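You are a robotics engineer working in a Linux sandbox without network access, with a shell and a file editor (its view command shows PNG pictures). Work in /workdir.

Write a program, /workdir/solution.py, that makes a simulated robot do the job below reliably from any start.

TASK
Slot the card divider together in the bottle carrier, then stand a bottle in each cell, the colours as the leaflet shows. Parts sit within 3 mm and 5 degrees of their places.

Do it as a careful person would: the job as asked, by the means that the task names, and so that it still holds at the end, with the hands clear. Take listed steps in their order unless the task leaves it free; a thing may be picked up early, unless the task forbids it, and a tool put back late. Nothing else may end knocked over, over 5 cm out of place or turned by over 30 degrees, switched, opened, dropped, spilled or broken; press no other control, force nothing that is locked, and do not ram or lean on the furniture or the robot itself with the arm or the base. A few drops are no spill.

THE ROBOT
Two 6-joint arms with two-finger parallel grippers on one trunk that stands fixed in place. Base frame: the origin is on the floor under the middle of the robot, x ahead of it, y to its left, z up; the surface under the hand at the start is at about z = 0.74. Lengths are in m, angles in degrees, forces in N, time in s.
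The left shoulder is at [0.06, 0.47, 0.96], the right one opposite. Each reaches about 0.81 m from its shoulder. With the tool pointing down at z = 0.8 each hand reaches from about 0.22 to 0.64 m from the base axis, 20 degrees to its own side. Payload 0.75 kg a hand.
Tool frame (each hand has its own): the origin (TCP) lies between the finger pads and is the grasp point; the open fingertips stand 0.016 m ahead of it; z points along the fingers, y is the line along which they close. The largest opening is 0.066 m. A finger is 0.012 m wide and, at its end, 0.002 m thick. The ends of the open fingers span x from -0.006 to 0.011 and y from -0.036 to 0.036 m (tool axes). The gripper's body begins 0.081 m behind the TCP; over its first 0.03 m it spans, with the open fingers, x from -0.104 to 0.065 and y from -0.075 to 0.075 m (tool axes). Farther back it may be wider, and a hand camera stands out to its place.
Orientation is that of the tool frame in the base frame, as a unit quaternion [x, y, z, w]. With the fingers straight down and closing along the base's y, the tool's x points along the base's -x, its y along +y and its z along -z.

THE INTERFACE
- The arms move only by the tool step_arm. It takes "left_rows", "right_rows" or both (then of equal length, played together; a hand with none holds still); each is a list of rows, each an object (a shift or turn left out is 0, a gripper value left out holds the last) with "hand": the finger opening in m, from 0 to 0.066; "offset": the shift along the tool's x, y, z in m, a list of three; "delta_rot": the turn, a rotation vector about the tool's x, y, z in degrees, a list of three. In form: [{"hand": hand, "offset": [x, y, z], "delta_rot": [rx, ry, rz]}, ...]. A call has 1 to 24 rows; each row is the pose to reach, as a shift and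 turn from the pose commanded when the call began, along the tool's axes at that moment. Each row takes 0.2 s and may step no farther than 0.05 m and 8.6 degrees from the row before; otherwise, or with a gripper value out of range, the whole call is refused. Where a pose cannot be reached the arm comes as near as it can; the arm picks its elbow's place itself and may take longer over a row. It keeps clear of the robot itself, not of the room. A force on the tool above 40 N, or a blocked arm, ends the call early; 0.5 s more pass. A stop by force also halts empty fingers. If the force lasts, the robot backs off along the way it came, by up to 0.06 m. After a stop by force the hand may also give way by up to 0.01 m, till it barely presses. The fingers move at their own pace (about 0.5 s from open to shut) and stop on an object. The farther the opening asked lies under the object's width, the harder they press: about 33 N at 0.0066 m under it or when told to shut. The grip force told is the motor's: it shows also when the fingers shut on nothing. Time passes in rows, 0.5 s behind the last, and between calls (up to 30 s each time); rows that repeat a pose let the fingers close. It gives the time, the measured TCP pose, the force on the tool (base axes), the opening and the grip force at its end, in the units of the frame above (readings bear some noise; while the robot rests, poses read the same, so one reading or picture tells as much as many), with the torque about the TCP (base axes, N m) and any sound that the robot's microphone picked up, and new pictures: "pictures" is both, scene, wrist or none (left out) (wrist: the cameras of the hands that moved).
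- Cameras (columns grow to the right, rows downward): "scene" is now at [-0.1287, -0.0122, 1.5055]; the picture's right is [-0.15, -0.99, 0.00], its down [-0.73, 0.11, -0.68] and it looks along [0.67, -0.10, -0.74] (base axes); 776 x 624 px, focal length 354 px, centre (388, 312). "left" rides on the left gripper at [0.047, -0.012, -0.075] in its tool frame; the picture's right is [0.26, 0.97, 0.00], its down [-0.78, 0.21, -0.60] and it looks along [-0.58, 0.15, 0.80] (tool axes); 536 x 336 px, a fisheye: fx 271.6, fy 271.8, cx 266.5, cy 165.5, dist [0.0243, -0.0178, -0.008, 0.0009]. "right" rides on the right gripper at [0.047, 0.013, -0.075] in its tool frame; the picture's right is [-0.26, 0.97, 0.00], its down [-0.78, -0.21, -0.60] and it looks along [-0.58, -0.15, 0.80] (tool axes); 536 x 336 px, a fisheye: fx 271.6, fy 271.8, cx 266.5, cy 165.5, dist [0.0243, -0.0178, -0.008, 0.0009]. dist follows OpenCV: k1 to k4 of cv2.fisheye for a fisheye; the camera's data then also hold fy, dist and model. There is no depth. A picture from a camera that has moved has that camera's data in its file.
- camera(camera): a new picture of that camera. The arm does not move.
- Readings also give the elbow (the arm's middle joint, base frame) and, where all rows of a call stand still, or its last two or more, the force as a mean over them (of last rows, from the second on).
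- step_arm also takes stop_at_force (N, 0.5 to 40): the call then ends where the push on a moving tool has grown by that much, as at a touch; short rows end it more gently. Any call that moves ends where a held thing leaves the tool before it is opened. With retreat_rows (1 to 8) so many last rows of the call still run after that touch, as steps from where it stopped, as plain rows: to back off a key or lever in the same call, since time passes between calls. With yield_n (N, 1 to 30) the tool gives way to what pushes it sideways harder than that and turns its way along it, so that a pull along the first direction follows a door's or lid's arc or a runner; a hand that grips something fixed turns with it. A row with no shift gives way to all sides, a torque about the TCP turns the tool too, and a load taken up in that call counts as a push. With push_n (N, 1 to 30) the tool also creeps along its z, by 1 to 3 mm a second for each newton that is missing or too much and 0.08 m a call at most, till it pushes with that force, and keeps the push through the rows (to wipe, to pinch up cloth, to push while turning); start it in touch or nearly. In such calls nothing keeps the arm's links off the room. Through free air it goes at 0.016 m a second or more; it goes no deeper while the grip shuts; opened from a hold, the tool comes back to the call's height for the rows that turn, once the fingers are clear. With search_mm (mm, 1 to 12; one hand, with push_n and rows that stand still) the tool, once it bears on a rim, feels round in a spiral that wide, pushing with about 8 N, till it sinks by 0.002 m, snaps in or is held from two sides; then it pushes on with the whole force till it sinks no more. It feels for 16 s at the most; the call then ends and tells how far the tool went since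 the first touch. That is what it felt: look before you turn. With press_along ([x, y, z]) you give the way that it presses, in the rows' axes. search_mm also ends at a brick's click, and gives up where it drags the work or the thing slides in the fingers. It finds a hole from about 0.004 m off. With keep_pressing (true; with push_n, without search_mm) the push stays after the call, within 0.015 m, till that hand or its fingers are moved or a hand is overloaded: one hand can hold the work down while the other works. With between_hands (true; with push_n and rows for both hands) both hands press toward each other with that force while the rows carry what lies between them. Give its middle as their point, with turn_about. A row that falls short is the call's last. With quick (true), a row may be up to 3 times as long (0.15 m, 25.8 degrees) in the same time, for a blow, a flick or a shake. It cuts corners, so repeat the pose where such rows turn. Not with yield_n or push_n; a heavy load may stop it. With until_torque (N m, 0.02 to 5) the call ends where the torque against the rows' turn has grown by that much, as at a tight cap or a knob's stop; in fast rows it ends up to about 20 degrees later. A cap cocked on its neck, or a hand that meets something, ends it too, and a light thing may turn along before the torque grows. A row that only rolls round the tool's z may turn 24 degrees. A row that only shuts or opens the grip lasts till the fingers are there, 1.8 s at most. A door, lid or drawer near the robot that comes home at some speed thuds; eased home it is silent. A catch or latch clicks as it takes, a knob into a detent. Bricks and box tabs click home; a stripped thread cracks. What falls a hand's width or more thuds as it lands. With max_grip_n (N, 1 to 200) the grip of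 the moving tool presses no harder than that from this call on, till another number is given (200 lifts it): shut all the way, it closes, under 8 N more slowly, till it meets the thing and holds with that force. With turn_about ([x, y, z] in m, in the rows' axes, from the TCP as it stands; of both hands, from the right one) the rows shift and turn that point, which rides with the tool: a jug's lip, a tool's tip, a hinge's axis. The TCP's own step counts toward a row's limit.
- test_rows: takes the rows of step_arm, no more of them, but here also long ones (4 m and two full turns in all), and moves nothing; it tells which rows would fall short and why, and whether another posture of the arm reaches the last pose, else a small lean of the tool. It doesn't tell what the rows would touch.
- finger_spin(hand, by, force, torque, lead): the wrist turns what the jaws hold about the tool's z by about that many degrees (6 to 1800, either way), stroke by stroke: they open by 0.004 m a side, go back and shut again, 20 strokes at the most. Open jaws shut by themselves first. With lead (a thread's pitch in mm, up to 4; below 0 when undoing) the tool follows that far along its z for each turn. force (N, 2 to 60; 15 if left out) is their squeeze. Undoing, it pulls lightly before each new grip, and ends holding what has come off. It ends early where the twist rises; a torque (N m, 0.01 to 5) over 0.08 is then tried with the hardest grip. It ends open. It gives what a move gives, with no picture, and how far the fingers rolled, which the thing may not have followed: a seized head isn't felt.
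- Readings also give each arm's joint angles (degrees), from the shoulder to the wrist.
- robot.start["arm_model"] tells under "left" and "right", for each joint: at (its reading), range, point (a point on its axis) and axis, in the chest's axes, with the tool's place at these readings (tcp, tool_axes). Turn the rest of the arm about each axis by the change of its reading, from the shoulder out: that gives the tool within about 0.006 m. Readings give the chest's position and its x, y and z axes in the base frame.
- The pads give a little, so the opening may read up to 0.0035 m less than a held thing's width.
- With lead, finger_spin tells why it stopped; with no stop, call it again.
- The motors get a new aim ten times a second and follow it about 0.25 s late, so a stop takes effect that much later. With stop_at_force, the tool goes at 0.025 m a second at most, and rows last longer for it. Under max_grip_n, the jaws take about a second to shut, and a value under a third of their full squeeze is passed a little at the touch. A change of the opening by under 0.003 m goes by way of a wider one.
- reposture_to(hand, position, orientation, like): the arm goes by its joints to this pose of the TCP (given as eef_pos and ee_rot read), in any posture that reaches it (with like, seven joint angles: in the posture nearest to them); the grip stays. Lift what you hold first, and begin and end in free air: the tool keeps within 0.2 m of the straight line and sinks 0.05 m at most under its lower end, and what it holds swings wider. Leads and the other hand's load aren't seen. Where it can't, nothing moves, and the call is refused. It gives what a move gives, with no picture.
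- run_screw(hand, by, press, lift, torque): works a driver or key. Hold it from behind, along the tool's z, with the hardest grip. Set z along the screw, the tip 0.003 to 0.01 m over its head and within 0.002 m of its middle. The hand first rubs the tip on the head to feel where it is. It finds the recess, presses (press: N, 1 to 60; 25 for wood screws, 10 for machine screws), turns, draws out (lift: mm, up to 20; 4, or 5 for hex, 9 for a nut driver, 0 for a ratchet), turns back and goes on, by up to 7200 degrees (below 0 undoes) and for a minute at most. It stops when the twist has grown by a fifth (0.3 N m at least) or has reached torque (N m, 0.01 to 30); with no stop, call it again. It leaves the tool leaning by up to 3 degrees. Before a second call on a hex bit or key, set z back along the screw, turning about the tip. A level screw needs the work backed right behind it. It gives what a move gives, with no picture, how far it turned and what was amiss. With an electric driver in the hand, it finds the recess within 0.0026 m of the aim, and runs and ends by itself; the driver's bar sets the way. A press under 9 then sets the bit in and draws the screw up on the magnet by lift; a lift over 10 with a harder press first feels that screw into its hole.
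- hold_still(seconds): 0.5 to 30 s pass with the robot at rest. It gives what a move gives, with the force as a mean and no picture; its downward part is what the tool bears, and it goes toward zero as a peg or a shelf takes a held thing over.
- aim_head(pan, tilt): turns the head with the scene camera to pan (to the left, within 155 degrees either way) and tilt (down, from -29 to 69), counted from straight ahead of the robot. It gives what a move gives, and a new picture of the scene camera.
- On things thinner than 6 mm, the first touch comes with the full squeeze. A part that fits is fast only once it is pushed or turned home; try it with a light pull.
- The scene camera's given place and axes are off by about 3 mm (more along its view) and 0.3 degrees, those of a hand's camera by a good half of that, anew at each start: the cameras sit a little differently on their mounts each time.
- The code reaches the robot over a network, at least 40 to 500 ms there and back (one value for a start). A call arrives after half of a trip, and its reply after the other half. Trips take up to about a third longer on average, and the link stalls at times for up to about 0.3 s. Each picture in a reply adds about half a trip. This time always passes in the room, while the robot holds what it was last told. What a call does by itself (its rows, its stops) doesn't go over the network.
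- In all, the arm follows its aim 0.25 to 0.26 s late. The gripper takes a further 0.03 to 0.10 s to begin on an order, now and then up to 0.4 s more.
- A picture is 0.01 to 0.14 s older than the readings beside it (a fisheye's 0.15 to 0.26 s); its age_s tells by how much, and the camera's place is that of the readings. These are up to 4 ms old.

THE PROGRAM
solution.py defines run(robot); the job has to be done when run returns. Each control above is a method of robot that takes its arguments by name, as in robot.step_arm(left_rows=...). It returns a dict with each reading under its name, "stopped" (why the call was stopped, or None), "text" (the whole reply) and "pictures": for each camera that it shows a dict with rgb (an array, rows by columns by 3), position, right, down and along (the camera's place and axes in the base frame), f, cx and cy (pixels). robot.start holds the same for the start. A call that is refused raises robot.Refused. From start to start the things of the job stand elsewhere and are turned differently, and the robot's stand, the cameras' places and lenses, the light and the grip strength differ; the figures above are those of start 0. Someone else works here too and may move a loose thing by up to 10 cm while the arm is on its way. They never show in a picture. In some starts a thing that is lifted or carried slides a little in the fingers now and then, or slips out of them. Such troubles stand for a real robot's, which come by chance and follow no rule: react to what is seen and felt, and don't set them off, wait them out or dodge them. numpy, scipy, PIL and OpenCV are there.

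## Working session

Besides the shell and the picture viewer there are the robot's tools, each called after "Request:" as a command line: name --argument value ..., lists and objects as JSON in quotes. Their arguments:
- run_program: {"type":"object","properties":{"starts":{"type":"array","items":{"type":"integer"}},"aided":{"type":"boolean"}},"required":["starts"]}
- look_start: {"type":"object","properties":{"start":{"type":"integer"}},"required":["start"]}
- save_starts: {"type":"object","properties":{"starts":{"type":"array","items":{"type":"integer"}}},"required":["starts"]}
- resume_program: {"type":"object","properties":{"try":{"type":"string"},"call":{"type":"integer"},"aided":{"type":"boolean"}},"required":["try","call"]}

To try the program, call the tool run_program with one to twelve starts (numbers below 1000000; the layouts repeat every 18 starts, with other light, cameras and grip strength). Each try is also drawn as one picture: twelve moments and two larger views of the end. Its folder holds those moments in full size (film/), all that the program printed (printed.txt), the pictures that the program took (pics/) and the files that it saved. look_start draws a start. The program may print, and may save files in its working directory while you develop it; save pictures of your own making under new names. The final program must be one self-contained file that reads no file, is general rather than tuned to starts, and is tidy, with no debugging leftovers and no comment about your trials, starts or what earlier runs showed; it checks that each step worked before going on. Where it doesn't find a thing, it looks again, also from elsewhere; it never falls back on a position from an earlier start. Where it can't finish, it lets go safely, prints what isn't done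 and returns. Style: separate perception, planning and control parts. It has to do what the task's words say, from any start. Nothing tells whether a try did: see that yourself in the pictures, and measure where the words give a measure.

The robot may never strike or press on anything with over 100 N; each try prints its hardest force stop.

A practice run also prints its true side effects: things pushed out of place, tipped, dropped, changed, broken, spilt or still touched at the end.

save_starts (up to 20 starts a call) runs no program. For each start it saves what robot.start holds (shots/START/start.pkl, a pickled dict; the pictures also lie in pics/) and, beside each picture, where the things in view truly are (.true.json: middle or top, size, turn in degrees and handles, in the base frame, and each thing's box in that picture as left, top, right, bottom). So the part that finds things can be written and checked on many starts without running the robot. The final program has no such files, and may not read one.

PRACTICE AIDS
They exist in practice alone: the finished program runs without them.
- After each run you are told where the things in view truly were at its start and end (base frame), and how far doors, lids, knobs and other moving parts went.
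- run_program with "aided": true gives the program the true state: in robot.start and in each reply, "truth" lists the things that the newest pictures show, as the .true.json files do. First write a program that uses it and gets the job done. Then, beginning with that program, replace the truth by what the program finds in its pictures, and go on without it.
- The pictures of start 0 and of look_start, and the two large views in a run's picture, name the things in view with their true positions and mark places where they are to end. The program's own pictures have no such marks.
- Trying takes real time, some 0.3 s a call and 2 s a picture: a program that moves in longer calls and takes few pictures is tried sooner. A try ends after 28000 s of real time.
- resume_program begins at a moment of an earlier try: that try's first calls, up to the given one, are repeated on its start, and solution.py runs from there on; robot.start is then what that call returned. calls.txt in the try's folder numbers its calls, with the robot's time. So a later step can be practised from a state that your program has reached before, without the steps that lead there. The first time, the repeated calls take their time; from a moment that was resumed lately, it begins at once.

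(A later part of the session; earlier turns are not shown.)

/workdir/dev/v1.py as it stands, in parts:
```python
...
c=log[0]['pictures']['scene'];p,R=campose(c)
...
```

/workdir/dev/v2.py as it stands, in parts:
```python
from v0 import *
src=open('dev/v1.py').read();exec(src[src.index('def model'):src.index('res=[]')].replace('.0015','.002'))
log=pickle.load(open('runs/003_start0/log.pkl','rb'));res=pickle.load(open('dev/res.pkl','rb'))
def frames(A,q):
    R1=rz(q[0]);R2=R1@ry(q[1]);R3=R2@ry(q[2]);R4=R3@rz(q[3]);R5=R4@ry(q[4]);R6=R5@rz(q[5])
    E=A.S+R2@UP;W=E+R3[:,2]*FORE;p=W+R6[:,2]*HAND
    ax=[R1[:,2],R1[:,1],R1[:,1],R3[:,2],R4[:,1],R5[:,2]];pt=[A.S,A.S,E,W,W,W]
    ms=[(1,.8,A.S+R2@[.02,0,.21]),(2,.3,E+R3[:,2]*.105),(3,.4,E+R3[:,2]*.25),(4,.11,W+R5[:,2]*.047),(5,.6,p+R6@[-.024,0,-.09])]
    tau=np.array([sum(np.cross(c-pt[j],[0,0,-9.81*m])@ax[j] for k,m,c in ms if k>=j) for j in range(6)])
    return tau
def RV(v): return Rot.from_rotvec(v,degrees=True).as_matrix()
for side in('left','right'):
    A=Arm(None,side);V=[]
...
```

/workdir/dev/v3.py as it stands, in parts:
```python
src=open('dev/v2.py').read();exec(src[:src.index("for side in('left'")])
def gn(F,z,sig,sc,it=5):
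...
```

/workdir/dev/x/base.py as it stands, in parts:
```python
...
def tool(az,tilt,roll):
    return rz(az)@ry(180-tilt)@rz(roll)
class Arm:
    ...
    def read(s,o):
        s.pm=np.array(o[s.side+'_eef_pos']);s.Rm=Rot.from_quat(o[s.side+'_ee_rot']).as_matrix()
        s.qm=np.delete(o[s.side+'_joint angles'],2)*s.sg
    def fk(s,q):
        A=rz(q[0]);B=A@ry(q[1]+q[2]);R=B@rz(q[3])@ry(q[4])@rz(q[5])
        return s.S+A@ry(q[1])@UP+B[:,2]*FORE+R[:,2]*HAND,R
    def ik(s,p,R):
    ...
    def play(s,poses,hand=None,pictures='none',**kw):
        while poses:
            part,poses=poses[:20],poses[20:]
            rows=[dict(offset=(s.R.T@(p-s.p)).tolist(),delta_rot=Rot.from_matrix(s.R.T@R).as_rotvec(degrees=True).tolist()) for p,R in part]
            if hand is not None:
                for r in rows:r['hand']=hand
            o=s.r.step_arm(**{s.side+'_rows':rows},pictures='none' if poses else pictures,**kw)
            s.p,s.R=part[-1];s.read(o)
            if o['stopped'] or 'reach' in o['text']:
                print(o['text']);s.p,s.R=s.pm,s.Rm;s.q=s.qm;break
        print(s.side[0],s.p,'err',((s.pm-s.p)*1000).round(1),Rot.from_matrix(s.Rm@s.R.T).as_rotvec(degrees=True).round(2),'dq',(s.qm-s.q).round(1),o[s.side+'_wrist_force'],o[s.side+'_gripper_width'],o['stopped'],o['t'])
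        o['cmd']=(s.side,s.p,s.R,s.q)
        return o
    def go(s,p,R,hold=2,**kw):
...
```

```bash
cd /workdir; sed -i "s/^        print(s.side\[0\],s.p,/        if VERB: print(s.side[0],s.p,/; s/^LO=/VERB=False\nLO=/" dev/x/base.py; cat > dev/x/e2.py <<'E'
def run(robot):
    L=Arm(robot,'left');R=Arm(robot,'right')
    log=[];rng=np.random.default_rng(1)
    R.go([0.25,-0.65,1.05],tool(-45,0,0))
    for A,m in((L,1),(R,-1)):
        p=np.array([0.4,0.3*m,1.03]);Rm=tool(0,0,0)
        o=robot.reposture_to(hand=A.side,position=p.tolist(),orientation=Rot.from_matrix(Rm).as_quat().tolist())
        A.p,A.R,A.q=p,Rm,A.ik(p,Rm);o['cmd']=(A.side,A.p,A.R,A.q);log.append(o)
        for p,a,t,r in [([0.32,0.3,0.97],-30,0,0),([0.465,0.0,0.96],0,45,180),([0.45,0.3,0.96],0,30,180),([0.465,0.0,0.96],-90,45,180)]:
            log.append(A.go(np.array(p)*[1,m,1],tool(a*m,t,r*m)));q0=A.q.copy()
            for i in range(9):
                q=A.q+np.where(A.q-q0+rng.normal(0,2,6)>0,-1,1)*rng.uniform(1.8,2.5,6)*[.6,1,1,1,1,1]
                log.append(A.go(*A.fk(q),hold=2))
            d=np.sign(log[-1]['cmd'][3]-log[-2]['cmd'][3])
            if t==45:
                for st in (0,0.05,0.05,0.1,0.2):
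                    log.append(A.go(*A.fk(A.q+d*st),hold=0))
        A.go([0.25,0.65*m,1.05],tool(45*m,0,0))
    pickle.dump(log,open('log.pkl','wb'))
E
cat dev/x/base.py dev/x/e2.py > solution.py
```

```text
(no output)
```

Request:
run_program --starts '[0,1]' --aided true

```text
start 0: the program ran to its end; ended at 172 s after 111 calls; force stops 0; side effects: none; picture: runs/004_start0/film.png
truly, at the start (base frame, m): long divider strip middle [0.59, 0.28, 0.781], turned -90.0 degrees; short divider strip middle [0.45, 0.2, 0.781], turned 0.0 degrees; short divider strip middle [0.45, 0.27, 0.781], turned 0.0 degrees; short divider strip middle [0.45, 0.34, 0.781], turned 0.0 degrees; miniature bottle middle [0.623, -0.017, 0.809], turned 0.0 degrees; miniature bottle middle [0.443, -0.308, 0.809], turned -84.0 degrees; miniature bottle middle [0.475, -0.397, 0.809], turned -82.0 degrees; miniature bottle middle [0.536, -0.238, 0.809], turned -70.0 degrees; miniature bottle middle [0.635, -0.168, 0.809], turned 117.0 degrees; miniature bottle middle [0.262, -0.214, 0.809], turned 23.0 degrees; miniature bottle middle [0.356, -0.423, 0.809], turned -129.0 degrees; miniature bottle middle [0.292, -0.337, 0.809], turned 124.0 degrees; bottle carrier middle [0.465, 0.0, 0.769], turned -90.0 degrees
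truly, at the end (base frame, m): long divider strip middle [0.59, 0.28, 0.781], turned -90.0 degrees; short divider strip middle [0.45, 0.2, 0.781], turned 0.0 degrees; short divider strip middle [0.45, 0.27, 0.781], turned 0.0 degrees; short divider strip middle [0.45, 0.34, 0.781], turned 0.0 degrees; miniature bottle middle [0.623, -0.017, 0.809], turned 0.0 degrees; miniature bottle middle [0.443, -0.308, 0.809], turned -84.0 degrees; miniature bottle middle [0.475, -0.397, 0.809], turned -82.0 degrees; miniature bottle middle [0.536, -0.238, 0.809], turned -70.0 degrees; miniature bottle middle [0.635, -0.168, 0.809], turned 117.0 degrees; miniature bottle middle [0.262, -0.214, 0.809], turned 23.0 degrees; miniature bottle middle [0.356, -0.423, 0.809], turned -129.0 degrees; miniature bottle middle [0.292, -0.337, 0.809], turned 124.0 degrees

start 1: the program ran to its end; ended at 172 s after 112 calls; force stops 0; side effects: none; picture: runs/004_start1/film.png
truly, at the start (base frame, m): long divider strip middle [0.59, 0.28, 0.781], turned -90.0 degrees; short divider strip middle [0.45, 0.2, 0.781], turned 0.0 degrees; short divider strip middle [0.45, 0.27, 0.781], turned 0.0 degrees; short divider strip middle [0.45, 0.34, 0.781], turned 0.0 degrees; miniature bottle middle [0.588, -0.142, 0.809], turned -107.0 degrees; miniature bottle middle [0.33, -0.125, 0.809], turned -29.0 degrees; miniature bottle middle [0.419, -0.222, 0.809], turned 77.0 degrees; miniature bottle middle [0.596, -0.074, 0.809], turned -4.0 degrees; miniature bottle middle [0.384, -0.506, 0.809], turned -108.0 degrees; miniature bottle middle [0.4, -0.383, 0.809], turned 31.0 degrees; miniature bottle middle [0.54, -0.284, 0.809], turned 173.0 degrees; miniature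 bottle middle [0.498, -0.191, 0.809], turned 0.0 degrees; bottle carrier middle [0.465, 0.0, 0.769], turned -90.0 degrees
truly, at the end (base frame, m): long divider strip middle [0.59, 0.28, 0.781], turned -90.0 degrees; short divider strip middle [0.45, 0.2, 0.781], turned 0.0 degrees; short divider strip middle [0.45, 0.27, 0.781], turned 0.0 degrees; short divider strip middle [0.45, 0.34, 0.781], turned 0.0 degrees; miniature bottle middle [0.588, -0.142, 0.809], turned -107.0 degrees; miniature bottle middle [0.33, -0.125, 0.809], turned -29.0 degrees; miniature bottle middle [0.419, -0.222, 0.809], turned 77.0 degrees; miniature bottle middle [0.596, -0.074, 0.809], turned -4.0 degrees; miniature bottle middle [0.384, -0.506, 0.809], turned -108.0 degrees; miniature bottle middle [0.4, -0.383, 0.809], turned 31.0 degrees; miniature bottle middle [0.54, -0.284, 0.809], turned 173.0 degrees; miniature bottle middle [0.498, -0.191, 0.809], turned 0.0 degrees
```

```bash
cd /workdir; cat > dev/f1.py <<'E'
src=open('dev/v2.py').read();exec("from v0 import *\n"+src[src.index('def frames'):src.index("for side in('left'")])
import glob
for f in sorted(glob.glob('runs/00[45]*/log.pkl')):
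  log=pickle.load(open(f,'rb'))
  for side in('left','right'):
    A=Arm(None,side);D=[];prev=None
    for o in log:
        if o['cmd'][0]!=side: continue
        A.read(o)
        def F(q):
            p,R=A.fk(q);return np.r_[(p-A.pm)/1e-4,Rot.from_matrix(R@A.Rm.T).as_rotvec(degrees=True)/.05,(q-A.qm)/.04]
        r=least_squares(F,A.qm);q=r.x;qc=o['cmd'][3]
        J=r.jac[:6]*np.r_[[1e-4]*3,[np.radians(.05)]*3][:,None]*180/np.pi
        tq=J.T@np.r_[o[side+'_wrist_force'],o[side+'_torque']]
        if prev is not None: D.append((q-qc,qc-prev,frames(A,q),tq,r.fun))
        prev=qc
    e,dq,tau,tq,fun=map(np.array,zip(*D));print(f,side,fun.std(0).round(1))
    for j in range(6):
        ok=abs(dq[:,j])>1;d=np.sign(dq[ok,j]);t=tau[ok,j]
        X=np.c_[-d,-d*abs(t),t] if j else np.c_[-d];c=np.linalg.lstsq(X,e[ok,j],rcond=1e-2)[0]
        k=np.linalg.lstsq(np.c_[e[:,j],tau[:,j]],tq[:,j],rcond=1e-3)[0]
        print(j,c.round(3),'sd %.3f'%np.std(X@c-e[ok,j]),'mean %.3f'%np.mean(X@c-e[ok,j]),'k',k.round(2),'%.2f'%np.std(np.c_[e[:,j],tau[:,j]]@k-tq[:,j]))
    if side=='left' and '_start0' in f: print(np.c_[dq,e][11:25].round(2))
E
python3 dev/f1.py
```

```text
runs/004_start0/log.pkl left [0.4 0.4 0.3 0.8 0.8 0.7 0.7 0.7 0.6 0.5 0.5 0.4]
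0 [0.239] sd 0.136 mean 0.071 k [0.32 0.  ] 0.39
1 [0.072 0.092 0.162] sd 0.160 mean -0.008 k [ 0.62 -0.08] 0.49
2 [-0.761  0.364  0.198] sd 0.272 mean 0.000 k [ 0.95 -0.18] 0.53
3 [0.152 0.229 0.585] sd 0.213 mean 0.035 k [ 0.19 -0.03] 0.17
4 [-0.116  1.747  0.583] sd 0.223 mean -0.014 k [-0.27 -0.19] 0.49
5 [0.215 0.001 0.   ] sd 0.275 mean -0.003 k [0.06 0.41] 0.04
[[-1.13  2.06  2.09 -2.27  2.12 -2.21  0.19  0.31  0.63 -0.1  -0.04  0.25]
 [-1.17  2.    2.02  2.02 -2.2   2.48  0.18  0.45  0.2  -0.58  0.15 -0.14]
 [ 1.29 -1.85 -2.14  1.95  1.89  2.15 -0.27  2.38  0.32 -0.46  0.38 -0.11]
 [-1.25 -2.01 -2.39 -1.89 -2.31 -1.93 -0.03  2.1   1.39  0.14  0.15 -0.08]
 [ 1.37 -2.17  2.02 -2.08  2.46 -1.94 -0.51  2.16  0.44  0.11  0.25  0.05]
 [-1.29  1.81 -2.15  2.48 -2.    2.32  0.05  0.49  0.94 -0.66  0.47 -0.24]
 [ 1.44 -2.22 -2.36 -2.24  2.05 -2.33 -0.25  1.95  1.33 -0.23  0.04  0.28]
 [ 1.32 -2.07  2.35  2.22 -2.4   2.31 -0.21  2.13  0.06 -0.46  0.34 -0.43]
 [ 1.31  2.34  2.17 -2.23  1.82 -1.93 -0.46  0.89 -0.34  0.2   0.23  0.2 ]
 [ 0.    0.    0.    0.   -0.   -0.   -0.46  0.91 -0.32  0.2   0.23  0.19]
 [ 0.05  0.05  0.05 -0.05  0.05 -0.05 -0.52  0.88  0.15  0.13  0.1  -0.06]
 [ 0.05  0.05  0.05 -0.05  0.05 -0.05 -0.45  0.8   0.18 -0.02 -0.04  0.01]
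 [ 0.1   0.1   0.1  -0.1   0.1  -0.1  -0.46  0.73  0.21 -0.    0.04  0.1 ]
 [ 0.2   0.2   0.2  -0.2   0.2  -0.2  -0.51  0.81  0.04  0.15  0.06  0.08]]
runs/004_start0/log.pkl right [0.3 0.4 0.3 0.9 0.8 0.7 0.7 0.6 0.5 0.5 0.6 0.4]
0 [0.191] sd 0.151 mean 0.030 k [-0.18  0.  ] 0.40
1 [0.189 0.073 0.151] sd 0.215 mean -0.037 k [ 0.4  -0.03] 0.37
2 [ 2.062 -0.509  0.219] sd 0.329 mean 0.007 k [ 1.01 -0.22] 0.62
3 [ 0.169 -0.087  0.625] sd 0.200 mean -0.018 k [0.12 0.02] 0.15
4 [0.076 0.137 0.387] sd 0.238 mean 0.007 k [ 0.23 -0.52] 0.62
5 [0.308 0.001 0.001] sd 0.288 mean 0.060 k [0.05 0.68] 0.03
runs/004_start1/log.pkl left [0.3 0.4 0.3 0.9 0.9 0.8 0.7 0.6 0.6 0.5 0.6 0.5]
0 [0.308] sd 0.155 mean 0.086 k [0.46 0.  ] 0.44
1 [0.244 0.07  0.165] sd 0.146 mean -0.017 k [ 0.63 -0.06] 0.55
2 [-0.029  0.161  0.178] sd 0.266 mean 0.005 k [ 1.35 -0.22] 0.51
3 [0.108 0.231 0.588] sd 0.178 mean -0.004 k [0.2  0.12] 0.15
4 [0.036 0.277 0.659] sd 0.269 mean 0.001 k [ 0.15 -0.02] 0.59
5 [0.373 0.002 0.   ] sd 0.265 mean 0.035 k [0.07 1.19] 0.04
runs/004_start1/log.pkl right [0.3 0.3 0.3 0.9 0.9 0.7 0.6 0.6 0.5 0.7 0.5 0.4]
0 [0.303] sd 0.144 mean 0.034 k [0.1 0. ] 0.46
1 [0.192 0.079 0.171] sd 0.197 mean 0.009 k [ 0.3  -0.03] 0.48
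2 [ 1.248 -0.242  0.19 ] sd 0.212 mean -0.000 k [ 1.62 -0.3 ] 0.51
3 [0.105 0.054 0.512] sd 0.156 mean 0.005 k [0.2 0. ] 0.16
4 [ 0.137 -0.762  0.347] sd 0.171 mean -0.006 k [-1.07 -0.3 ] 0.62
5 [0.212 0.001 0.   ] sd 0.264 mean 0.019 k [0.05 2.42] 0.03
```

```bash
cd /workdir; cat > dev/f2.py <<'E'
s=open('dev/f1.py').read();s=s[:s.index('    for j in range(6):')].replace(';print(f,side,fun.std(0).round(1))','')
s+='''    print(f,side)
    if side=='left' and '_start1' in f: print(np.c_[dq,e][:].round(2))
    else: print(np.c_[np.sign(dq[19:25,:3]),e[19:25],np.sign(dq[-6:,:3]),e[-6:]].round(2))
'''
exec(s)
E
python3 dev/f2.py; python3 -c "
import pickle
l=pickle.load(open('runs/004_start1/log.pkl','rb'))
for o in l[20:26]: print(o['t'],o['left_eef_pos'],o['left_joint angles'],o['left_elbow'],o['left_wrist_force'],o['chest position'],o['chest axes'],o['right_eef_pos'])
print(set(k for o in l for k in o))"
```

```text
runs/004_start0/log.pkl left
[[ 1.    1.    1.   -0.46  0.89 -0.34  0.2   0.23  0.2   1.   -1.   -1.   -0.29  1.68  1.99 -0.32 -0.65  0.63]
 [ 0.    1.    0.   -0.46  0.91 -0.32  0.2   0.23  0.19 -1.   -1.    1.   -0.29  1.65  1.99 -0.32 -0.69  0.61]
 [ 1.    1.    1.   -0.52  0.88  0.15  0.13  0.1  -0.06  1.   -1.   -1.   -0.33  1.68  1.51 -0.16 -0.43  0.39]
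 [ 1.    1.    1.   -0.45  0.8   0.18 -0.02 -0.04  0.01  1.   -1.   -1.   -0.37  1.72  1.54 -0.21 -0.41  0.43]
 [ 1.    1.    1.   -0.46  0.73  0.21 -0.    0.04  0.1   1.   -1.   -1.   -0.36  1.84  1.45 -0.15 -0.22  0.41]
 [ 1.    1.    1.   -0.51  0.81  0.04  0.15  0.06  0.08  1.   -1.   -1.   -0.35  1.84  1.66 -0.22 -0.1   0.6 ]]
runs/004_start0/log.pkl right
[[ 1.   -1.    1.   -0.29  2.09  0.43 -0.02 -0.03 -0.33  1.    1.   -1.   -0.2   0.05  1.62 -0.18 -0.15 -0.34]
 [ 0.    1.    0.   -0.28  2.09  0.44 -0.04 -0.03 -0.27  0.    0.    0.   -0.2   0.08  1.54 -0.21 -0.12 -0.36]
 [ 1.   -1.    1.   -0.33  2.08  0.46 -0.09 -0.01 -0.31  1.    1.   -1.   -0.24  0.06  1.56 -0.19 -0.19 -0.37]
 [ 1.   -1.    1.   -0.22  2.11  0.39 -0.05  0.06 -0.16  1.    1.   -1.   -0.27  0.01  1.62 -0.17 -0.32 -0.42]
 [ 1.   -1.    1.   -0.32  2.21  0.32  0.36  0.27 -0.25  1.    1.   -1.   -0.29  0.25  1.42 -0.09 -0.   -0.46]
 [ 1.   -1.    1.   -0.34  2.09  0.45  0.23  0.07 -0.19  1.    1.   -1.   -0.25  0.17  1.56  0.12 -0.19 -0.64]]
runs/004_start1/log.pkl left
[[  -6.61  -10.5    24.15   -0.    -13.65   23.39    0.26    1.23    0.21    0.01   -0.22   -0.54]
 [  -1.43   -2.09   -2.18    1.82   -2.33   -2.18   -0.08    1.13    1.21    0.16    0.09   -0.2 ]
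 [   1.17    1.98    2.33   -2.      2.14    2.49   -0.67    0.05    0.18    0.16    0.05   -0.74]
 [   1.13    2.24    2.34    2.23   -2.44   -1.83   -0.77    0.06    0.31    0.03   -0.14   -0.05]
 [   1.19    2.39   -2.16   -2.16    2.33    1.9    -0.61    0.25    0.9     0.2     0.07   -0.75]
 [  -1.11   -2.4    -2.4     2.41   -2.13    1.99    0.18    1.19    0.97   -0.04    0.07   -0.54]
 [  -1.35   -2.36    2.47   -1.91    2.14   -2.43    0.33    1.36   -0.2     0.11   -0.07    0.53]
 [   1.45   -2.26   -1.97   -2.34    1.95    2.38   -0.29    1.12    1.      0.14    0.04   -0.34]
 [  -1.16    2.08    1.8     1.98   -2.09   -1.87    0.44    0.33   -0.23   -0.06    0.31    0.5 ]
 [   1.35    2.37    2.04   -2.18    1.94   -2.5    -0.18    0.27   -0.12    0.18   -0.11    0.63]
 [ -28.75   45.59  -59.59   45.77   -9.7   110.49    0.31    0.25    1.62   -0.66   -0.24   -0.3 ]
 [  -1.13    2.06    2.09   -2.27    2.12   -2.21    0.43    0.53    0.01   -0.29    0.12    0.63]
 [  -1.17    2.      2.02    2.02   -2.2     2.48    0.18    0.68   -0.27   -0.34    0.26    0.03]
 [   1.29   -1.85   -2.14    1.95    1.89    2.15   -0.4     2.19    1.13   -0.17    0.12   -0.39]
 [  -1.25   -2.01   -2.39   -1.89   -2.31   -1.93    0.23    2.19    0.93   -0.16   -0.04    0.43]
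 [   1.37   -2.17    2.02   -2.08    2.46   -1.94   -0.22    2.29   -0.36   -0.4     0.14    0.68]
 [  -1.29    1.81   -2.15    2.48   -2.      2.32    0.15    0.64    0.85   -0.56    0.59   -0.15]
 [   1.44   -2.22   -2.36   -2.24    2.05   -2.33   -0.24    2.2     1.24   -0.14   -0.13    0.49]
 [   1.32   -2.07    2.35    2.22   -2.4     2.31   -0.18    1.87    0.68   -0.39   -0.21   -0.56]
 [   1.31    2.34    2.17   -2.23    1.82   -1.93   -0.26    0.5     0.63    0.3    -0.35   -0.1 ]
 [   0.      0.      0.      0.     -0.     -0.     -0.25    0.51    0.65    0.29   -0.35   -0.1 ]
 [   0.05    0.05    0.05   -0.05    0.05   -0.05   -0.26    0.73    0.64   -0.27    0.08    0.16]
 [   0.05    0.05    0.05   -0.05    0.05   -0.05   -0.3     0.7     0.58   -0.21    0.05    0.18]
 [   0.1     0.1     0.1    -0.1     0.1    -0.1    -0.4     0.62    0.53   -0.06   -0.28    0.03]
 [   0.2     0.2     0.2    -0.2     0.2    -0.2    -0.45    0.45    0.39    0.14   -0.18   -0.03]
 [  28.05  -38.63   54.5   -18.51  -24.23   31.77   -0.53    1.63   -0.08    0.18    0.21   -0.61]
 [   1.14    2.3     1.99    1.89    1.83   -1.92   -0.46    0.15    0.25    0.01   -0.34    0.06]
 [   1.36   -2.39    2.46   -1.82   -1.88    2.05   -0.61    1.32   -0.13    0.51    0.32   -0.88]
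 [  -1.39    2.26   -2.22    1.82   -2.1     2.28    0.02    0.21    1.02   -0.13    0.42   -0.58]
 [  -1.27   -2.42   -2.02   -1.82    2.38   -1.84    0.06    1.08    0.8     0.21    0.56    0.08]
 [   1.22    2.41   -2.09    1.86   -2.45   -2.24   -0.47    0.16    0.89   -0.44    0.72    0.39]
 [  -1.09   -2.37    2.35   -2.44    2.27    2.29    0.17    1.15   -0.16    0.09    0.54   -0.17]
 [  -1.23   -2.33    1.85    1.92    1.99    2.19    0.09    1.17   -0.05   -0.13    0.37   -0.34]
 [  -1.1    -2.07   -2.19   -2.23   -1.98   -2.08    0.22    1.46    0.68   -0.09    0.58    0.13]
 [   1.14    2.49   -1.8     2.06    1.84    2.25   -0.5     0.46    0.8    -0.11    0.06   -0.62]
 [  -7.48   38.28  -47.33  -66.44   11.5  -249.36    0.27    0.46    1.34    0.4    -0.08    0.6 ]
 [   1.19    2.      2.38    2.32    1.89    2.36   -0.32    0.4     0.35   -0.11   -0.27   -0.26]
 [   1.3    -2.14   -2.18   -1.95   -2.35    1.99   -0.24    1.93    1.5     0.14   -0.2    -0.14]
 [  -1.34   -2.15    1.83    2.38   -1.84   -2.38    0.4     2.18    0.03   -0.25    0.17    0.64]
 [   1.35    2.07   -2.27   -1.94    2.05   -2.18   -0.27    0.38    1.44    0.38   -0.32    0.52]
 [  -1.48   -2.37    2.49    1.94   -2.13    2.07    0.35    2.14    0.18   -0.16    0.16   -0.15]
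 [  -1.49    2.08   -2.01   -2.37    2.13   -1.99    0.12    0.58    1.07    0.5     0.03   -0.06]
 [   1.17    2.03    2.18   -2.08   -2.05    2.48   -0.26    0.3     0.38    0.4    -0.03   -0.46]
 [  -1.39   -2.41   -1.83   -2.28    2.11    2.09    0.32    1.96    1.28    0.21   -0.02   -0.06]
 [   1.15   -1.99   -2.09    2.13    2.36   -2.25   -0.37    1.85    1.6    -0.06   -0.36    0.5 ]
 [  -0.     -0.      0.      0.      0.      0.     -0.37    1.85    1.54   -0.06   -0.32    0.48]
 [   0.05   -0.05   -0.05    0.05    0.05   -0.05   -0.4     1.85    1.29    0.02   -0.05    0.36]
 [   0.05   -0.05   -0.05    0.05    0.05   -0.05   -0.31    1.9     1.27   -0.02    0.01    0.43]
 [   0.1    -0.1    -0.1     0.1     0.1    -0.1    -0.4     1.95    1.1    -0.04    0.12    0.4 ]
 [   0.2    -0.2    -0.2     0.2     0.2    -0.2    -0.49    2.15    1.04    0.35   -0.02    0.03]]
runs/004_start1/log.pkl right
[[ 1.   -1.    1.   -0.11  2.29  0.33 -0.28  0.2   0.15  1.    1.   -1.   -0.42  0.67  0.92 -0.1   0.05 -0.14]
 [ 0.    1.    0.   -0.1   2.27  0.35 -0.27  0.17  0.12  0.    0.    0.   -0.41  0.7   0.85 -0.13  0.11 -0.17]
 [ 1.   -1.    1.   -0.14  2.29  0.33 -0.29  0.27  0.09  1.    1.   -1.   -0.42  0.68  0.86 -0.06  0.05 -0.21]
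 [ 1.   -1.    1.   -0.18  2.35  0.24 -0.34  0.37  0.04  1.    1.   -1.   -0.46  0.62  0.91 -0.   -0.04 -0.24]
 [ 1.   -1.    1.   -0.29  2.19  0.42 -0.2  -0.13  0.05  1.    1.   -1.   -0.43  0.56  0.99  0.09 -0.24 -0.37]
 [ 1.   -1.    1.   -0.3   2.3   0.27  0.29  0.16 -0.18  1.    1.   -1.   -0.44  0.38  1.15  0.3  -0.32 -0.55]]
39.0 [0.4697, 0.0201, 0.9584] [59.1, 39.6, 0.0, 59.7, -41.9, 64.4, -104.1] [0.1815, 0.2701, 1.1546] [0.5, -1.2, 0.5] [0.0, -0.0001, 0.9601] [[1.0, 0.0, 0.0], [0.0, 1.0, 0.0], [0.0, 0.0, 1.0]] [0.251, -0.6506, 1.0422]
39.8 [0.4697, 0.0203, 0.9581] [59.1, 39.6, 0.0, 59.7, -41.9, 64.4, -104.1] [0.1815, 0.2701, 1.1546] [1.5, -0.9, 0.9] [0.0, -0.0001, 0.9601] [[1.0, 0.0, 0.0], [0.0, 1.0, 0.0], [0.0, 0.0, 1.0]] [0.251, -0.6506, 1.0423]
40.6 [0.4683, 0.0217, 0.9536] [59.0, 39.9, 0.0, 59.8, -41.3, 64.9, -104.3] [0.1809, 0.2648, 1.1538] [-3.2, 4.8, -0.2] [0.0, -0.0001, 0.9601] [[1.0, 0.0, 0.0], [0.0, 1.0, 0.0], [0.0, 0.0, 1.0]] [0.251, -0.6506, 1.0423]
41.4 [0.4684, 0.0218, 0.9534] [59.0, 39.9, 0.0, 59.8, -41.3, 64.9, -104.3] [0.1858, 0.2666, 1.1518] [-0.8, 1.8, 0.2] [0.0, -0.0001, 0.9601] [[1.0, 0.0, 0.0], [0.0, 1.0, 0.0], [0.0, 0.0, 1.0]] [0.2509, -0.6506, 1.0423]
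42.3 [0.4686, 0.0213, 0.9531] [59.0, 39.9, 0.0, 59.8, -41.4, 64.7, -104.0] [0.1858, 0.2666, 1.1518] [1.0, -2.2, 2.3] [0.0, -0.0001, 0.9601] [[1.0, 0.0, 0.0], [0.0, 1.0, 0.0], [0.0, 0.0, 1.0]] [0.2509, -0.6506, 1.0423]
43.1 [0.4694, 0.0234, 0.9522] [58.9, 39.9, 0.0, 59.9, -41.4, 65.0, -103.8] [0.1858, 0.2666, 1.1518] [1.0, -0.9, 1.4] [0.0, -0.0001, 0.9601] [[1.0, 0.0, 0.0], [0.0, 1.0, 0.0], [0.0, 0.0, 1.0]] [0.2509, -0.6506, 1.0423]
{'chest axes', 'stopped', 'left_gripper_width', 'pictures', "left joints allow a turn about the tool's z of", 'truth', 't', 'right_mean force', 'left_joint angles', 'left_ee_rot', "right joints allow a turn about the tool's z of", 'cmd', 'right_ee_rot', 'right_torque', 'left_grasp_force', 'right_gripper_width', 'left_mean force', 'right_grasp_force', 'text', 'right_joint angles', 'left_elbow', 'left_eef_pos', 'right_eef_pos', 'left_torque', 'left_wrist_force', 'head pan, tilt', 'right_elbow', 'right_wrist_force', 'chest position'}
```

```bash
cd /workdir; cat > dev/x/e2.py <<'E'
def run(robot):
    L=Arm(robot,'left');R=Arm(robot,'right')
    log=[];rng=np.random.default_rng(1)
    R.go([0.3,-0.35,1.05],tool(0,0,0))
    for A,m in((L,1),):
        p=np.array([0.4,0.3*m,1.03]);Rm=tool(0,0,0)
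        o=robot.reposture_to(hand=A.side,position=p.tolist(),orientation=Rot.from_matrix(Rm).as_quat().tolist())
        A.p,A.R,A.q=p,Rm,A.ik(p,Rm);o['cmd']=(A.side,A.p,A.R,A.q);log.append(o)
        for p,a,t,r in [([0.32,0.3,0.97],-30,0,0),([0.465,0.0,0.96],0,45,180),([0.45,0.3,0.96],0,30,180)]:
            log.append(A.go(np.array(p)*[1,m,1],tool(a*m,t,r*m)));q0=A.q.copy()
            for i in range(12):
                q=A.q+np.where(A.q-q0+rng.normal(0,2,6)>0,-1,1)*rng.uniform(1.8,2.5,6)*[.6,1,1,1,1,1]
                P=[A.fk(A.q+(q-A.q)*f) for f in (.6,.95,.995,1)];A.q=q
                log.append(A.play(P))
    pickle.dump(log,open('log.pkl','wb'))
E
cat dev/x/base.py dev/x/e2.py > solution.py
```

```text
(no output)
```

Request:
run_program --starts '[1]' --aided true

```text
start 1: the program ran to its end; ended at 66 s after 42 calls; force stops 0; side effects: none; picture: runs/005_start1/film.png
truly, at the start (base frame, m): long divider strip middle [0.59, 0.28, 0.781], turned -90.0 degrees; short divider strip middle [0.45, 0.2, 0.781], turned 0.0 degrees; short divider strip middle [0.45, 0.27, 0.781], turned 0.0 degrees; short divider strip middle [0.45, 0.34, 0.781], turned 0.0 degrees; miniature bottle middle [0.588, -0.142, 0.809], turned -107.0 degrees; miniature bottle middle [0.33, -0.125, 0.809], turned -29.0 degrees; miniature bottle middle [0.419, -0.222, 0.809], turned 77.0 degrees; miniature bottle middle [0.596, -0.074, 0.809], turned -4.0 degrees; miniature bottle middle [0.384, -0.506, 0.809], turned -108.0 degrees; miniature bottle middle [0.4, -0.383, 0.809], turned 31.0 degrees; miniature bottle middle [0.54, -0.284, 0.809], turned 173.0 degrees; miniature bottle middle [0.498, -0.191, 0.809], turned 0.0 degrees; bottle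 carrier middle [0.465, 0.0, 0.769], turned -90.0 degrees
truly, at the end (base frame, m): long divider strip middle [0.59, 0.28, 0.781], turned -90.0 degrees; short divider strip middle [0.45, 0.2, 0.781], turned 0.0 degrees; short divider strip middle [0.45, 0.27, 0.781], turned 0.0 degrees; short divider strip middle [0.45, 0.34, 0.781], turned 0.0 degrees; miniature bottle middle [0.588, -0.142, 0.809], turned -107.0 degrees; miniature bottle middle [0.33, -0.125, 0.809], turned -29.0 degrees; miniature bottle middle [0.419, -0.222, 0.809], turned 77.0 degrees; miniature bottle middle [0.596, -0.074, 0.809], turned -4.0 degrees; miniature bottle middle [0.384, -0.506, 0.809], turned -108.0 degrees; miniature bottle middle [0.4, -0.383, 0.809], turned 31.0 degrees; miniature bottle middle [0.54, -0.284, 0.809], turned 173.0 degrees; miniature bottle middle [0.498, -0.191, 0.809], turned 0.0 degrees; bottle carrier middle [0.465, 0.0, 0.769], turned -90.0 degrees; leaflet middle [0.77, 0.066, 0.873], turned -82.0 degrees
```

```bash
cd /workdir; sed -i "s/00\[45\]/006/; s/for side in('left','right'):\$/for side in('left',):/" dev/f1.py; python3 dev/f1.py; python3 dev/f2.py
```

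```text
(no output)
```

```bash
cd /workdir; sed -i "s/006/005/" dev/f1.py; python3 dev/f1.py; python3 dev/f2.py | tail -27
```

```text
runs/005_start1/log.pkl left [0.4 0.3 0.4 0.8 1.  0.6 0.7 0.7 0.6 0.5 0.6 0.4]
0 [0.336] sd 0.124 mean 0.028 k [0.18 0.  ] 0.44
1 [0.177 0.079 0.18 ] sd 0.107 mean -0.013 k [ 0.43 -0.07] 0.45
2 [ 0.781 -0.092  0.156] sd 0.185 mean -0.000 k [ 1.63 -0.26] 0.39
3 [0.139 0.225 0.531] sd 0.192 mean -0.043 k [-0.01  0.1 ] 0.15
4 [ 0.135 -0.023  0.922] sd 0.155 mean -0.012 k [-0.1  -0.21] 0.60
5 [0.353 0.002 0.   ] sd 0.239 mean 0.082 k [0.06 1.15] 0.04
 [  1.29  -1.85  -2.14   1.95   1.89  -2.15  -0.44   1.33   0.88  -0.     0.23   0.26]
 [-27.74  47.51 -57.37  43.57  -7.27 107.95   0.24   0.72   0.92  -0.37   0.18  -0.1 ]
 [ -1.25   2.01   2.39  -1.89  -2.31   1.93   0.28   0.53   0.12  -0.24   0.11  -0.22]
 [  1.37  -2.17  -2.02   2.08   2.46  -1.94  -0.24   2.25   1.1   -0.55   0.     0.43]
 [ -1.29  -1.81   2.15   2.48  -2.    -2.32   0.37   2.24  -0.11  -0.54   0.27   0.32]
 [ -1.44  -2.22  -2.36  -2.24   2.05  -2.33   0.28   1.97   1.27  -0.08  -0.01   0.2 ]
 [  1.32   2.07  -2.35   2.22  -2.4    2.31  -0.34   0.67   1.01  -0.3    0.47  -0.32]
 [  1.31   2.34   2.17  -2.23   1.82  -1.93  -0.39   0.49   0.61   0.11  -0.16  -0.02]
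 [  1.14   2.3    1.99  -1.89   1.83   1.92  -0.29   0.56   0.27   0.04  -0.27  -0.4 ]
 [  1.36  -2.39   2.46   1.82  -1.88   2.05  -0.31   2.26  -0.15  -0.57   0.2   -0.18]
 [ -1.39   2.26  -2.22   1.82   2.1    2.28   0.28   0.55   1.2   -0.22   0.    -0.34]
 [ -1.27  -2.42  -2.02  -1.82  -2.38  -1.84   0.27   2.26   0.74  -0.09   0.36   0.1 ]
 [  1.22   2.41  -2.09   1.86   2.45  -2.24  -0.23   0.75   0.82  -0.46   0.22   0.31]
 [ -1.09  -2.37   2.35  -2.44  -2.27   2.29   0.21   2.4   -0.11   0.11   0.2   -0.45]
 [ 30.35 -40.34  56.07 -20.71 -21.87  30.12  -0.71   1.52  -0.01   0.61   0.21  -1.09]
 [ -1.23  -2.33   1.85   1.92   1.99   2.19   0.39   1.14   0.15  -0.41  -0.11  -0.15]
 [ -1.1   -2.07  -2.19  -2.23  -1.98  -2.08   0.2    1.28   0.92   0.21   0.36   0.14]
 [  1.14   2.49  -1.8    2.06   1.84   2.25  -0.38   0.2    1.16   0.07  -0.07  -0.61]
 [  1.19   2.     2.38  -2.32   1.89  -2.36  -0.     0.35  -0.14  -0.01   0.14   0.55]
 [  1.3   -2.14  -2.18  -1.95  -2.35   1.99  -0.31   1.27   1.09   0.21   0.22  -0.25]
 [ -1.34   2.15   1.83   2.38  -1.84  -2.38   0.55   0.25   0.16  -0.45   0.02   0.54]
 [  1.35  -2.07   2.27  -1.94  -2.05   2.18  -0.56   1.24   0.14   0.51   0.25  -0.85]
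 [ -1.48  -2.37   2.49   1.94  -2.13   2.07   0.25   1.27  -0.03  -0.03   0.3   -0.72]
 [ -1.49   2.08  -2.01   2.37   2.13  -1.99   0.26   0.27   1.27   0.26  -0.17  -0.15]
 [  1.17   2.03   2.18  -2.08   2.05  -2.48  -0.35   0.14   0.29  -0.05  -0.22   0.13]
 [ -1.39  -2.41  -1.83  -2.28   2.11   2.09   0.1    1.34   0.93   0.52   0.23  -0.99]
 [  1.15   1.99  -2.09   2.13  -2.36  -2.25  -0.44   0.45   0.71  -0.33   0.64   0.38]]
```

```bash
cd /workdir; cat > dev/x/e2.py <<'E'
def run(robot):
    L=Arm(robot,'left')
    log=[];rng=np.random.default_rng(1)
    for A,m in((L,1),):
        p=np.array([0.4,0.3*m,1.03]);Rm=tool(0,0,0)
        o=robot.reposture_to(hand=A.side,position=p.tolist(),orientation=Rot.from_matrix(Rm).as_quat().tolist())
        A.p,A.R,A.q=p,Rm,A.ik(p,Rm);o['cmd']=(A.side,A.p,A.R,A.q);log.append(o)
        log.append(A.go([0.55,0.2,1.0],tool(0,35,150)))
        d=np.array([1,1,-1,1,1,1.])
        for st,n in ((2,1),(.02,10),(.05,10),(.1,10),(.2,8),(.5,6)):
            for i in range(n): log.append(A.go(*A.fk(A.q+d*st),hold=0))
    pickle.dump(log,open('log.pkl','wb'))
E
cat dev/x/base.py dev/x/e2.py > solution.py
```

```text
(no output)
```

Request:
run_program --starts '[1]' --aided true

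```text
start 1: the program ran to its end; ended at 45 s after 48 calls; force stops 0; side effects: none; picture: runs/006_start1/film.png
truly, at the start (base frame, m): long divider strip middle [0.59, 0.28, 0.781], turned -90.0 degrees; short divider strip middle [0.45, 0.2, 0.781], turned 0.0 degrees; short divider strip middle [0.45, 0.27, 0.781], turned 0.0 degrees; short divider strip middle [0.45, 0.34, 0.781], turned 0.0 degrees; miniature bottle middle [0.588, -0.142, 0.809], turned -107.0 degrees; miniature bottle middle [0.33, -0.125, 0.809], turned -29.0 degrees; miniature bottle middle [0.419, -0.222, 0.809], turned 77.0 degrees; miniature bottle middle [0.596, -0.074, 0.809], turned -4.0 degrees; miniature bottle middle [0.384, -0.506, 0.809], turned -108.0 degrees; miniature bottle middle [0.4, -0.383, 0.809], turned 31.0 degrees; miniature bottle middle [0.54, -0.284, 0.809], turned 173.0 degrees; miniature bottle middle [0.498, -0.191, 0.809], turned 0.0 degrees; bottle carrier middle [0.465, 0.0, 0.769], turned -90.0 degrees
truly, at the end (base frame, m): long divider strip middle [0.59, 0.28, 0.781], turned -90.0 degrees; short divider strip middle [0.45, 0.2, 0.781], turned 0.0 degrees; short divider strip middle [0.45, 0.27, 0.781], turned 0.0 degrees; short divider strip middle [0.45, 0.34, 0.781], turned 0.0 degrees; miniature bottle middle [0.588, -0.142, 0.809], turned -107.0 degrees; miniature bottle middle [0.33, -0.125, 0.809], turned -29.0 degrees; miniature bottle middle [0.419, -0.222, 0.809], turned 77.0 degrees; miniature bottle middle [0.596, -0.074, 0.809], turned -4.0 degrees; miniature bottle middle [0.384, -0.506, 0.809], turned -108.0 degrees; miniature bottle middle [0.4, -0.383, 0.809], turned 31.0 degrees; miniature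 bottle middle [0.54, -0.284, 0.809], turned 173.0 degrees; miniature bottle middle [0.498, -0.191, 0.809], turned 0.0 degrees; leaflet middle [0.77, 0.066, 0.873], turned -82.0 degrees; bottle carrier middle [0.465, 0.0, 0.769], turned -90.0 degrees; notebook middle [0.78, 0.55, 0.746], turned -98.0 degrees
```

```bash
cd /workdir; sed -i "s/005/006/" dev/f1.py; sed -i 's/np.c_\[dq,e\]\[:\]/np.c_[dq[:,0],e][:]/' dev/f2.py; python3 dev/f2.py
```

```text
runs/006_start1/log.pkl left
[[-9.16  0.24  0.59  0.86  0.05  0.33 -0.4 ]
 [ 2.   -0.23  0.43  1.36 -0.11 -0.23 -0.37]
 [ 0.02 -0.18  0.51  1.2  -0.14 -0.01 -0.2 ]
 [ 0.02 -0.21  0.53  1.15 -0.14  0.   -0.18]
 [ 0.02 -0.22  0.52  1.15 -0.16 -0.03 -0.2 ]
 [ 0.02 -0.24  0.5   1.13 -0.19  0.01 -0.15]
 [ 0.02 -0.25  0.51  1.09 -0.22  0.01 -0.16]
 [ 0.02 -0.26  0.51  1.1  -0.23 -0.04 -0.12]
 [ 0.02 -0.27  0.49  1.1  -0.24 -0.06 -0.13]
 [ 0.02 -0.29  0.49  1.07 -0.27 -0.06 -0.15]
 [ 0.02 -0.29  0.48  1.06 -0.3  -0.09 -0.09]
 [ 0.02 -0.29  0.46  1.07 -0.33 -0.12 -0.11]
 [ 0.05 -0.33  0.39  1.11 -0.38 -0.16 -0.15]
 [ 0.05 -0.35  0.4   1.09 -0.02 -0.08 -0.09]
 [ 0.05 -0.38  0.38  1.15 -0.11 -0.14 -0.13]
 [ 0.05 -0.42  0.34  1.19 -0.16 -0.19 -0.18]
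 [ 0.05 -0.47  0.29  1.23 -0.18 -0.26 -0.23]
 [ 0.05 -0.36  0.54  0.87 -0.21  0.38 -0.17]
 [ 0.05 -0.37  0.56  0.85 -0.24  0.07 -0.19]
 [ 0.05 -0.4   0.5   0.91 -0.29 -0.01 -0.25]
 [ 0.05 -0.35  0.43  0.95 -0.34 -0.21 -0.2 ]
 [ 0.05 -0.34  0.41  0.96 -0.4   0.08  0.05]
 [ 0.1  -0.28  0.41  1.05 -0.5  -0.03  0.16]
 [ 0.1  -0.32  0.54  1.07 -0.12  0.11  0.13]
 [ 0.1  -0.4   0.42  1.11 -0.21  0.01 -0.07]
 [ 0.1  -0.24  0.41  1.17 -0.31 -0.2  -0.18]
 [ 0.1  -0.32  0.3   1.21 -0.12 -0.2  -0.16]
 [ 0.1  -0.29  0.31  1.29 -0.13 -0.28 -0.2 ]
 [ 0.1  -0.3   0.33  1.29 -0.26  0.02  0.13]
 [ 0.1  -0.3   0.39  1.06 -0.4   0.1   0.22]
 [ 0.1  -0.36  0.48  1.   -0.5   0.13  0.15]
 [ 0.1  -0.45  0.58  0.73 -0.24  0.57  0.12]
 [ 0.2  -0.38  0.4   0.9  -0.41  0.25 -0.14]
 [ 0.2  -0.39  0.27  1.08 -0.29 -0.1  -0.25]
 [ 0.2  -0.36  0.49  0.96 -0.4   0.1   0.13]
 [ 0.2  -0.46  0.39  1.06 -0.28 -0.1  -0.14]
 [ 0.2  -0.45  0.35  1.22 -0.13 -0.26 -0.28]
 [ 0.2  -0.41  0.54  0.98 -0.32  0.21 -0.38]
 [ 0.2  -0.44  0.36  1.16 -0.31 -0.04 -0.49]
 [ 0.2  -0.36  0.24  1.32 -0.29 -0.34 -0.45]
 [ 0.5  -0.39  0.34  1.47 -0.12 -0.21 -0.45]
 [ 0.5  -0.27  0.57  1.02 -0.42 -0.06  0.12]
 [ 0.5  -0.3   0.44  1.09 -0.24 -0.11 -0.36]
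 [ 0.5  -0.18  0.54  1.01 -0.54 -0.    0.07]
 [ 0.5  -0.39  0.5   1.19 -0.23 -0.06 -0.39]
 [ 0.5  -0.2   0.3   1.23 -0.63 -0.17  0.12]]
```

```bash
cd /workdir; cat > dev/f3.py <<'E'
s=open('dev/f1.py').read();s=s[:s.index('    for j in range(6):')].replace(';print(f,side,fun.std(0).round(1))','')
exec(s)
em=np.median(e[-14:],0);print(em)
for o,ee in list(zip(log[1:],e))[1:]:
    _,p,R,qc=o['cmd'];p2,R2=A.fk(qc+ee-em)
    print((p*1000).round(2),((p2-p)*1000).round(1),Rot.from_matrix(R2@R.T).as_rotvec(degrees=True).round(2),o['left_wrist_force'],o['t'])
E
python3 dev/f3.py
```

```text
[-0.3809  0.3951  1.0885 -0.3033 -0.0789 -0.2646]
[565.49 221.27 993.78] [ 0.4  1.9 -1.7] [0.19 0.04 0.13] [-3.5, 2.3, -1.1] 7.8
[565.64 221.48 993.72] [ 0.7  2.4 -1.8] [0.34 0.16 0.15] [-3.9, 1.5, -1.3] 8.6
[565.79 221.7  993.66] [ 0.7  2.2 -1.7] [0.34 0.14 0.11] [-4.3, 2.8, -1.4] 9.4
[565.93 221.92 993.6 ] [ 0.7  1.9 -1.5] [0.29 0.11 0.1 ] [-4.0, 2.4, -2.0] 10.2
[566.08 222.14 993.54] [ 0.5  1.8 -1.3] [0.29 0.14 0.07] [-3.6, 2.1, -0.9] 11.1
[566.23 222.35 993.48] [ 0.6  1.5 -1.2] [0.25 0.12 0.07] [-3.3, 2.1, -1.2] 11.9
[566.38 222.57 993.42] [ 0.6  1.3 -1.1] [0.24 0.1  0.01] [-2.8, 1.3, -0.2] 12.8
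[566.53 222.79 993.35] [ 0.5  1.1 -1. ] [0.19 0.08 0.  ] [-4.1, 0.6, -0.7] 13.6
[566.68 223.01 993.29] [ 0.5  0.9 -0.8] [0.15 0.07 0.  ] [-3.2, 1.5, -1.6] 14.4
[566.83 223.23 993.23] [ 0.5  0.7 -0.6] [ 0.13  0.06 -0.05] [-3.0, 2.2, -1.5] 15.3
[566.98 223.45 993.17] [ 0.5  0.5 -0.5] [ 0.07  0.04 -0.06] [-3.0, 2.1, -1.0] 16.1
[567.35 223.99 993.02] [ 0.2  0.2 -0.2] [-0.03  0.01 -0.07] [-1.8, 1.8, -0.3] 16.9
[567.72 224.54 992.87] [0.6 0.8 0.3] [ 0.33 -0.13 -0.16] [-3.0, 2.5, -0.8] 17.7
[568.09 225.09 992.71] [0.2 0.4 0. ] [ 0.22 -0.09 -0.17] [-4.1, 1.2, -0.7] 18.6
[568.46 225.63 992.56] [-0.1 -0.1  0.2] [ 0.13 -0.11 -0.19] [-2.6, 0.6, -0.9] 19.4
[568.82 226.18 992.41] [-0.3 -0.7  0.5] [ 0.04 -0.16 -0.22] [-2.4, 1.0, -0.9] 20.2
[569.19 226.73 992.26] [ 0.   1.  -0.4] [0.35 0.22 0.14] [-2.8, 2.4, -0.6] 21.2
[569.56 227.28 992.11] [ 0.7  0.1 -0.2] [0.14 0.02 0.01] [-1.8, 1.2, -0.6] 22.0
[569.92 227.83 991.96] [ 0.4 -0.4  0.1] [ 0.02 -0.02 -0.01] [-1.5, 0.4, -0.2] 22.9
[570.29 228.38 991.8 ] [ 0.8 -0.4  0.7] [-0.13 -0.15 -0.07] [-2.1, 0.4, 0.4] 23.7
[570.65 228.94 991.65] [0.1 0.3 0.4] [ 0.12  0.1  -0.12] [-2.6, 1.1, 0.6] 24.5
[571.38 230.04 991.35] [ 0.1  0.6 -0.2] [ 0.09  0.16 -0.19] [-3.4, 1.8, -1.5] 25.3
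[572.11 231.15 991.05] [ 0.3  1.3 -1.2] [ 0.55  0.18 -0.21] [-4.0, 2.3, -0.8] 26.2
[572.83 232.26 990.75] [-0.2  0.2 -0.4] [ 0.26  0.08 -0.16] [-3.8, 1.9, -1.6] 27.0
[573.55 233.37 990.45] [ 0.6  1.1 -0.5] [0.02 0.   0.02] [-2.2, 1.0, -0.4] 27.8
[574.26 234.48 990.15] [0.4 0.9 0.5] [ 0.17 -0.14 -0.11] [-3.3, 2.0, -0.8] 28.6
[574.97 235.6  989.85] [ 0.4  1.1 -0. ] [ 0.13 -0.13 -0.09] [-3.1, 1.6, -0.3] 29.5
[575.68 236.72 989.55] [-0.5  1.5 -0.8] [ 0.38  0.21 -0.2 ] [-4.8, 2.1, -0.4] 30.3
[576.39 237.84 989.25] [-0.1  0.9 -0.1] [ 0.27  0.2  -0.22] [-4.8, 2.4, -1.0] 31.1
[577.1  238.96 988.95] [-0.4  0.1 -0.8] [ 0.18  0.3  -0.19] [-4.4, 2.6, -1.2] 31.9
[577.8  240.09 988.65] [-0.4  0.4 -0.1] [ 0.53  0.32 -0.09] [-4.4, 3.2, -0.1] 32.8
[579.19 242.35 988.06] [-0.3  0.3  0.7] [0.06 0.14 0.08] [-1.8, 1.8, 0.6] 33.6
[580.58 244.61 987.46] [-0.  -0.1  1.3] [-0.06 -0.13 -0.03] [-2.8, 0.5, 1.1] 34.4
[581.95 246.89 986.87] [-0.   0.2 -0.4] [ 0.21  0.2  -0.2 ] [-3.4, 2.7, -0.9] 35.2
[583.31 249.17 986.29] [-0.1 -0.8  0.3] [ 0.06 -0.04 -0.2 ] [-2.0, 1.8, -0.2] 36.1
[584.66 251.46 985.7 ] [-0.  -0.4 -0. ] [ 0.09 -0.14 -0.18] [-3.8, 2.0, -1.2] 36.9
[585.99 253.76 985.12] [-0.4  0.2 -1.1] [0.09 0.23 0.21] [-4.4, 2.3, 0.0] 37.7
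[587.32 256.07 984.53] [-0.6 -0.3 -0.2] [-0.09  0.03  0.15] [-2.4, 2.3, -0.6] 38.5
[588.63 258.38 983.95] [-0.1  0.1  0.3] [-0.18 -0.15  0.04] [-3.0, 2.5, -0.1] 39.4
[591.86 264.21 982.51] [-0.7  0.7 -1.6] [0.15 0.07 0.04] [-3.7, 2.1, -1.4] 40.3
[595.01 270.08 981.09] [ 0.4  0.7 -1.4] [ 0.17  0.24 -0.17] [-4.0, 2.1, -0.8] 41.2
[598.08 276.   979.67] [ 0.4  0.8 -0.3] [ 0.02 -0.03  0.13] [-3.4, 2.2, -1.1] 42.0
[601.08 281.97 978.27] [ 0.4  1.4 -1.4] [0.04 0.3  0.01] [-5.4, 1.2, -0.2] 43.0
[604.   287.98 976.88] [-0.3  0.3 -1.6] [0.11 0.14 0.09] [-4.3, 2.0, -0.3] 43.8
[606.84 294.03 975.51] [-0.2  1.  -0.4] [-0.11  0.23 -0.12] [-3.5, 2.1, -0.6] 44.6
```

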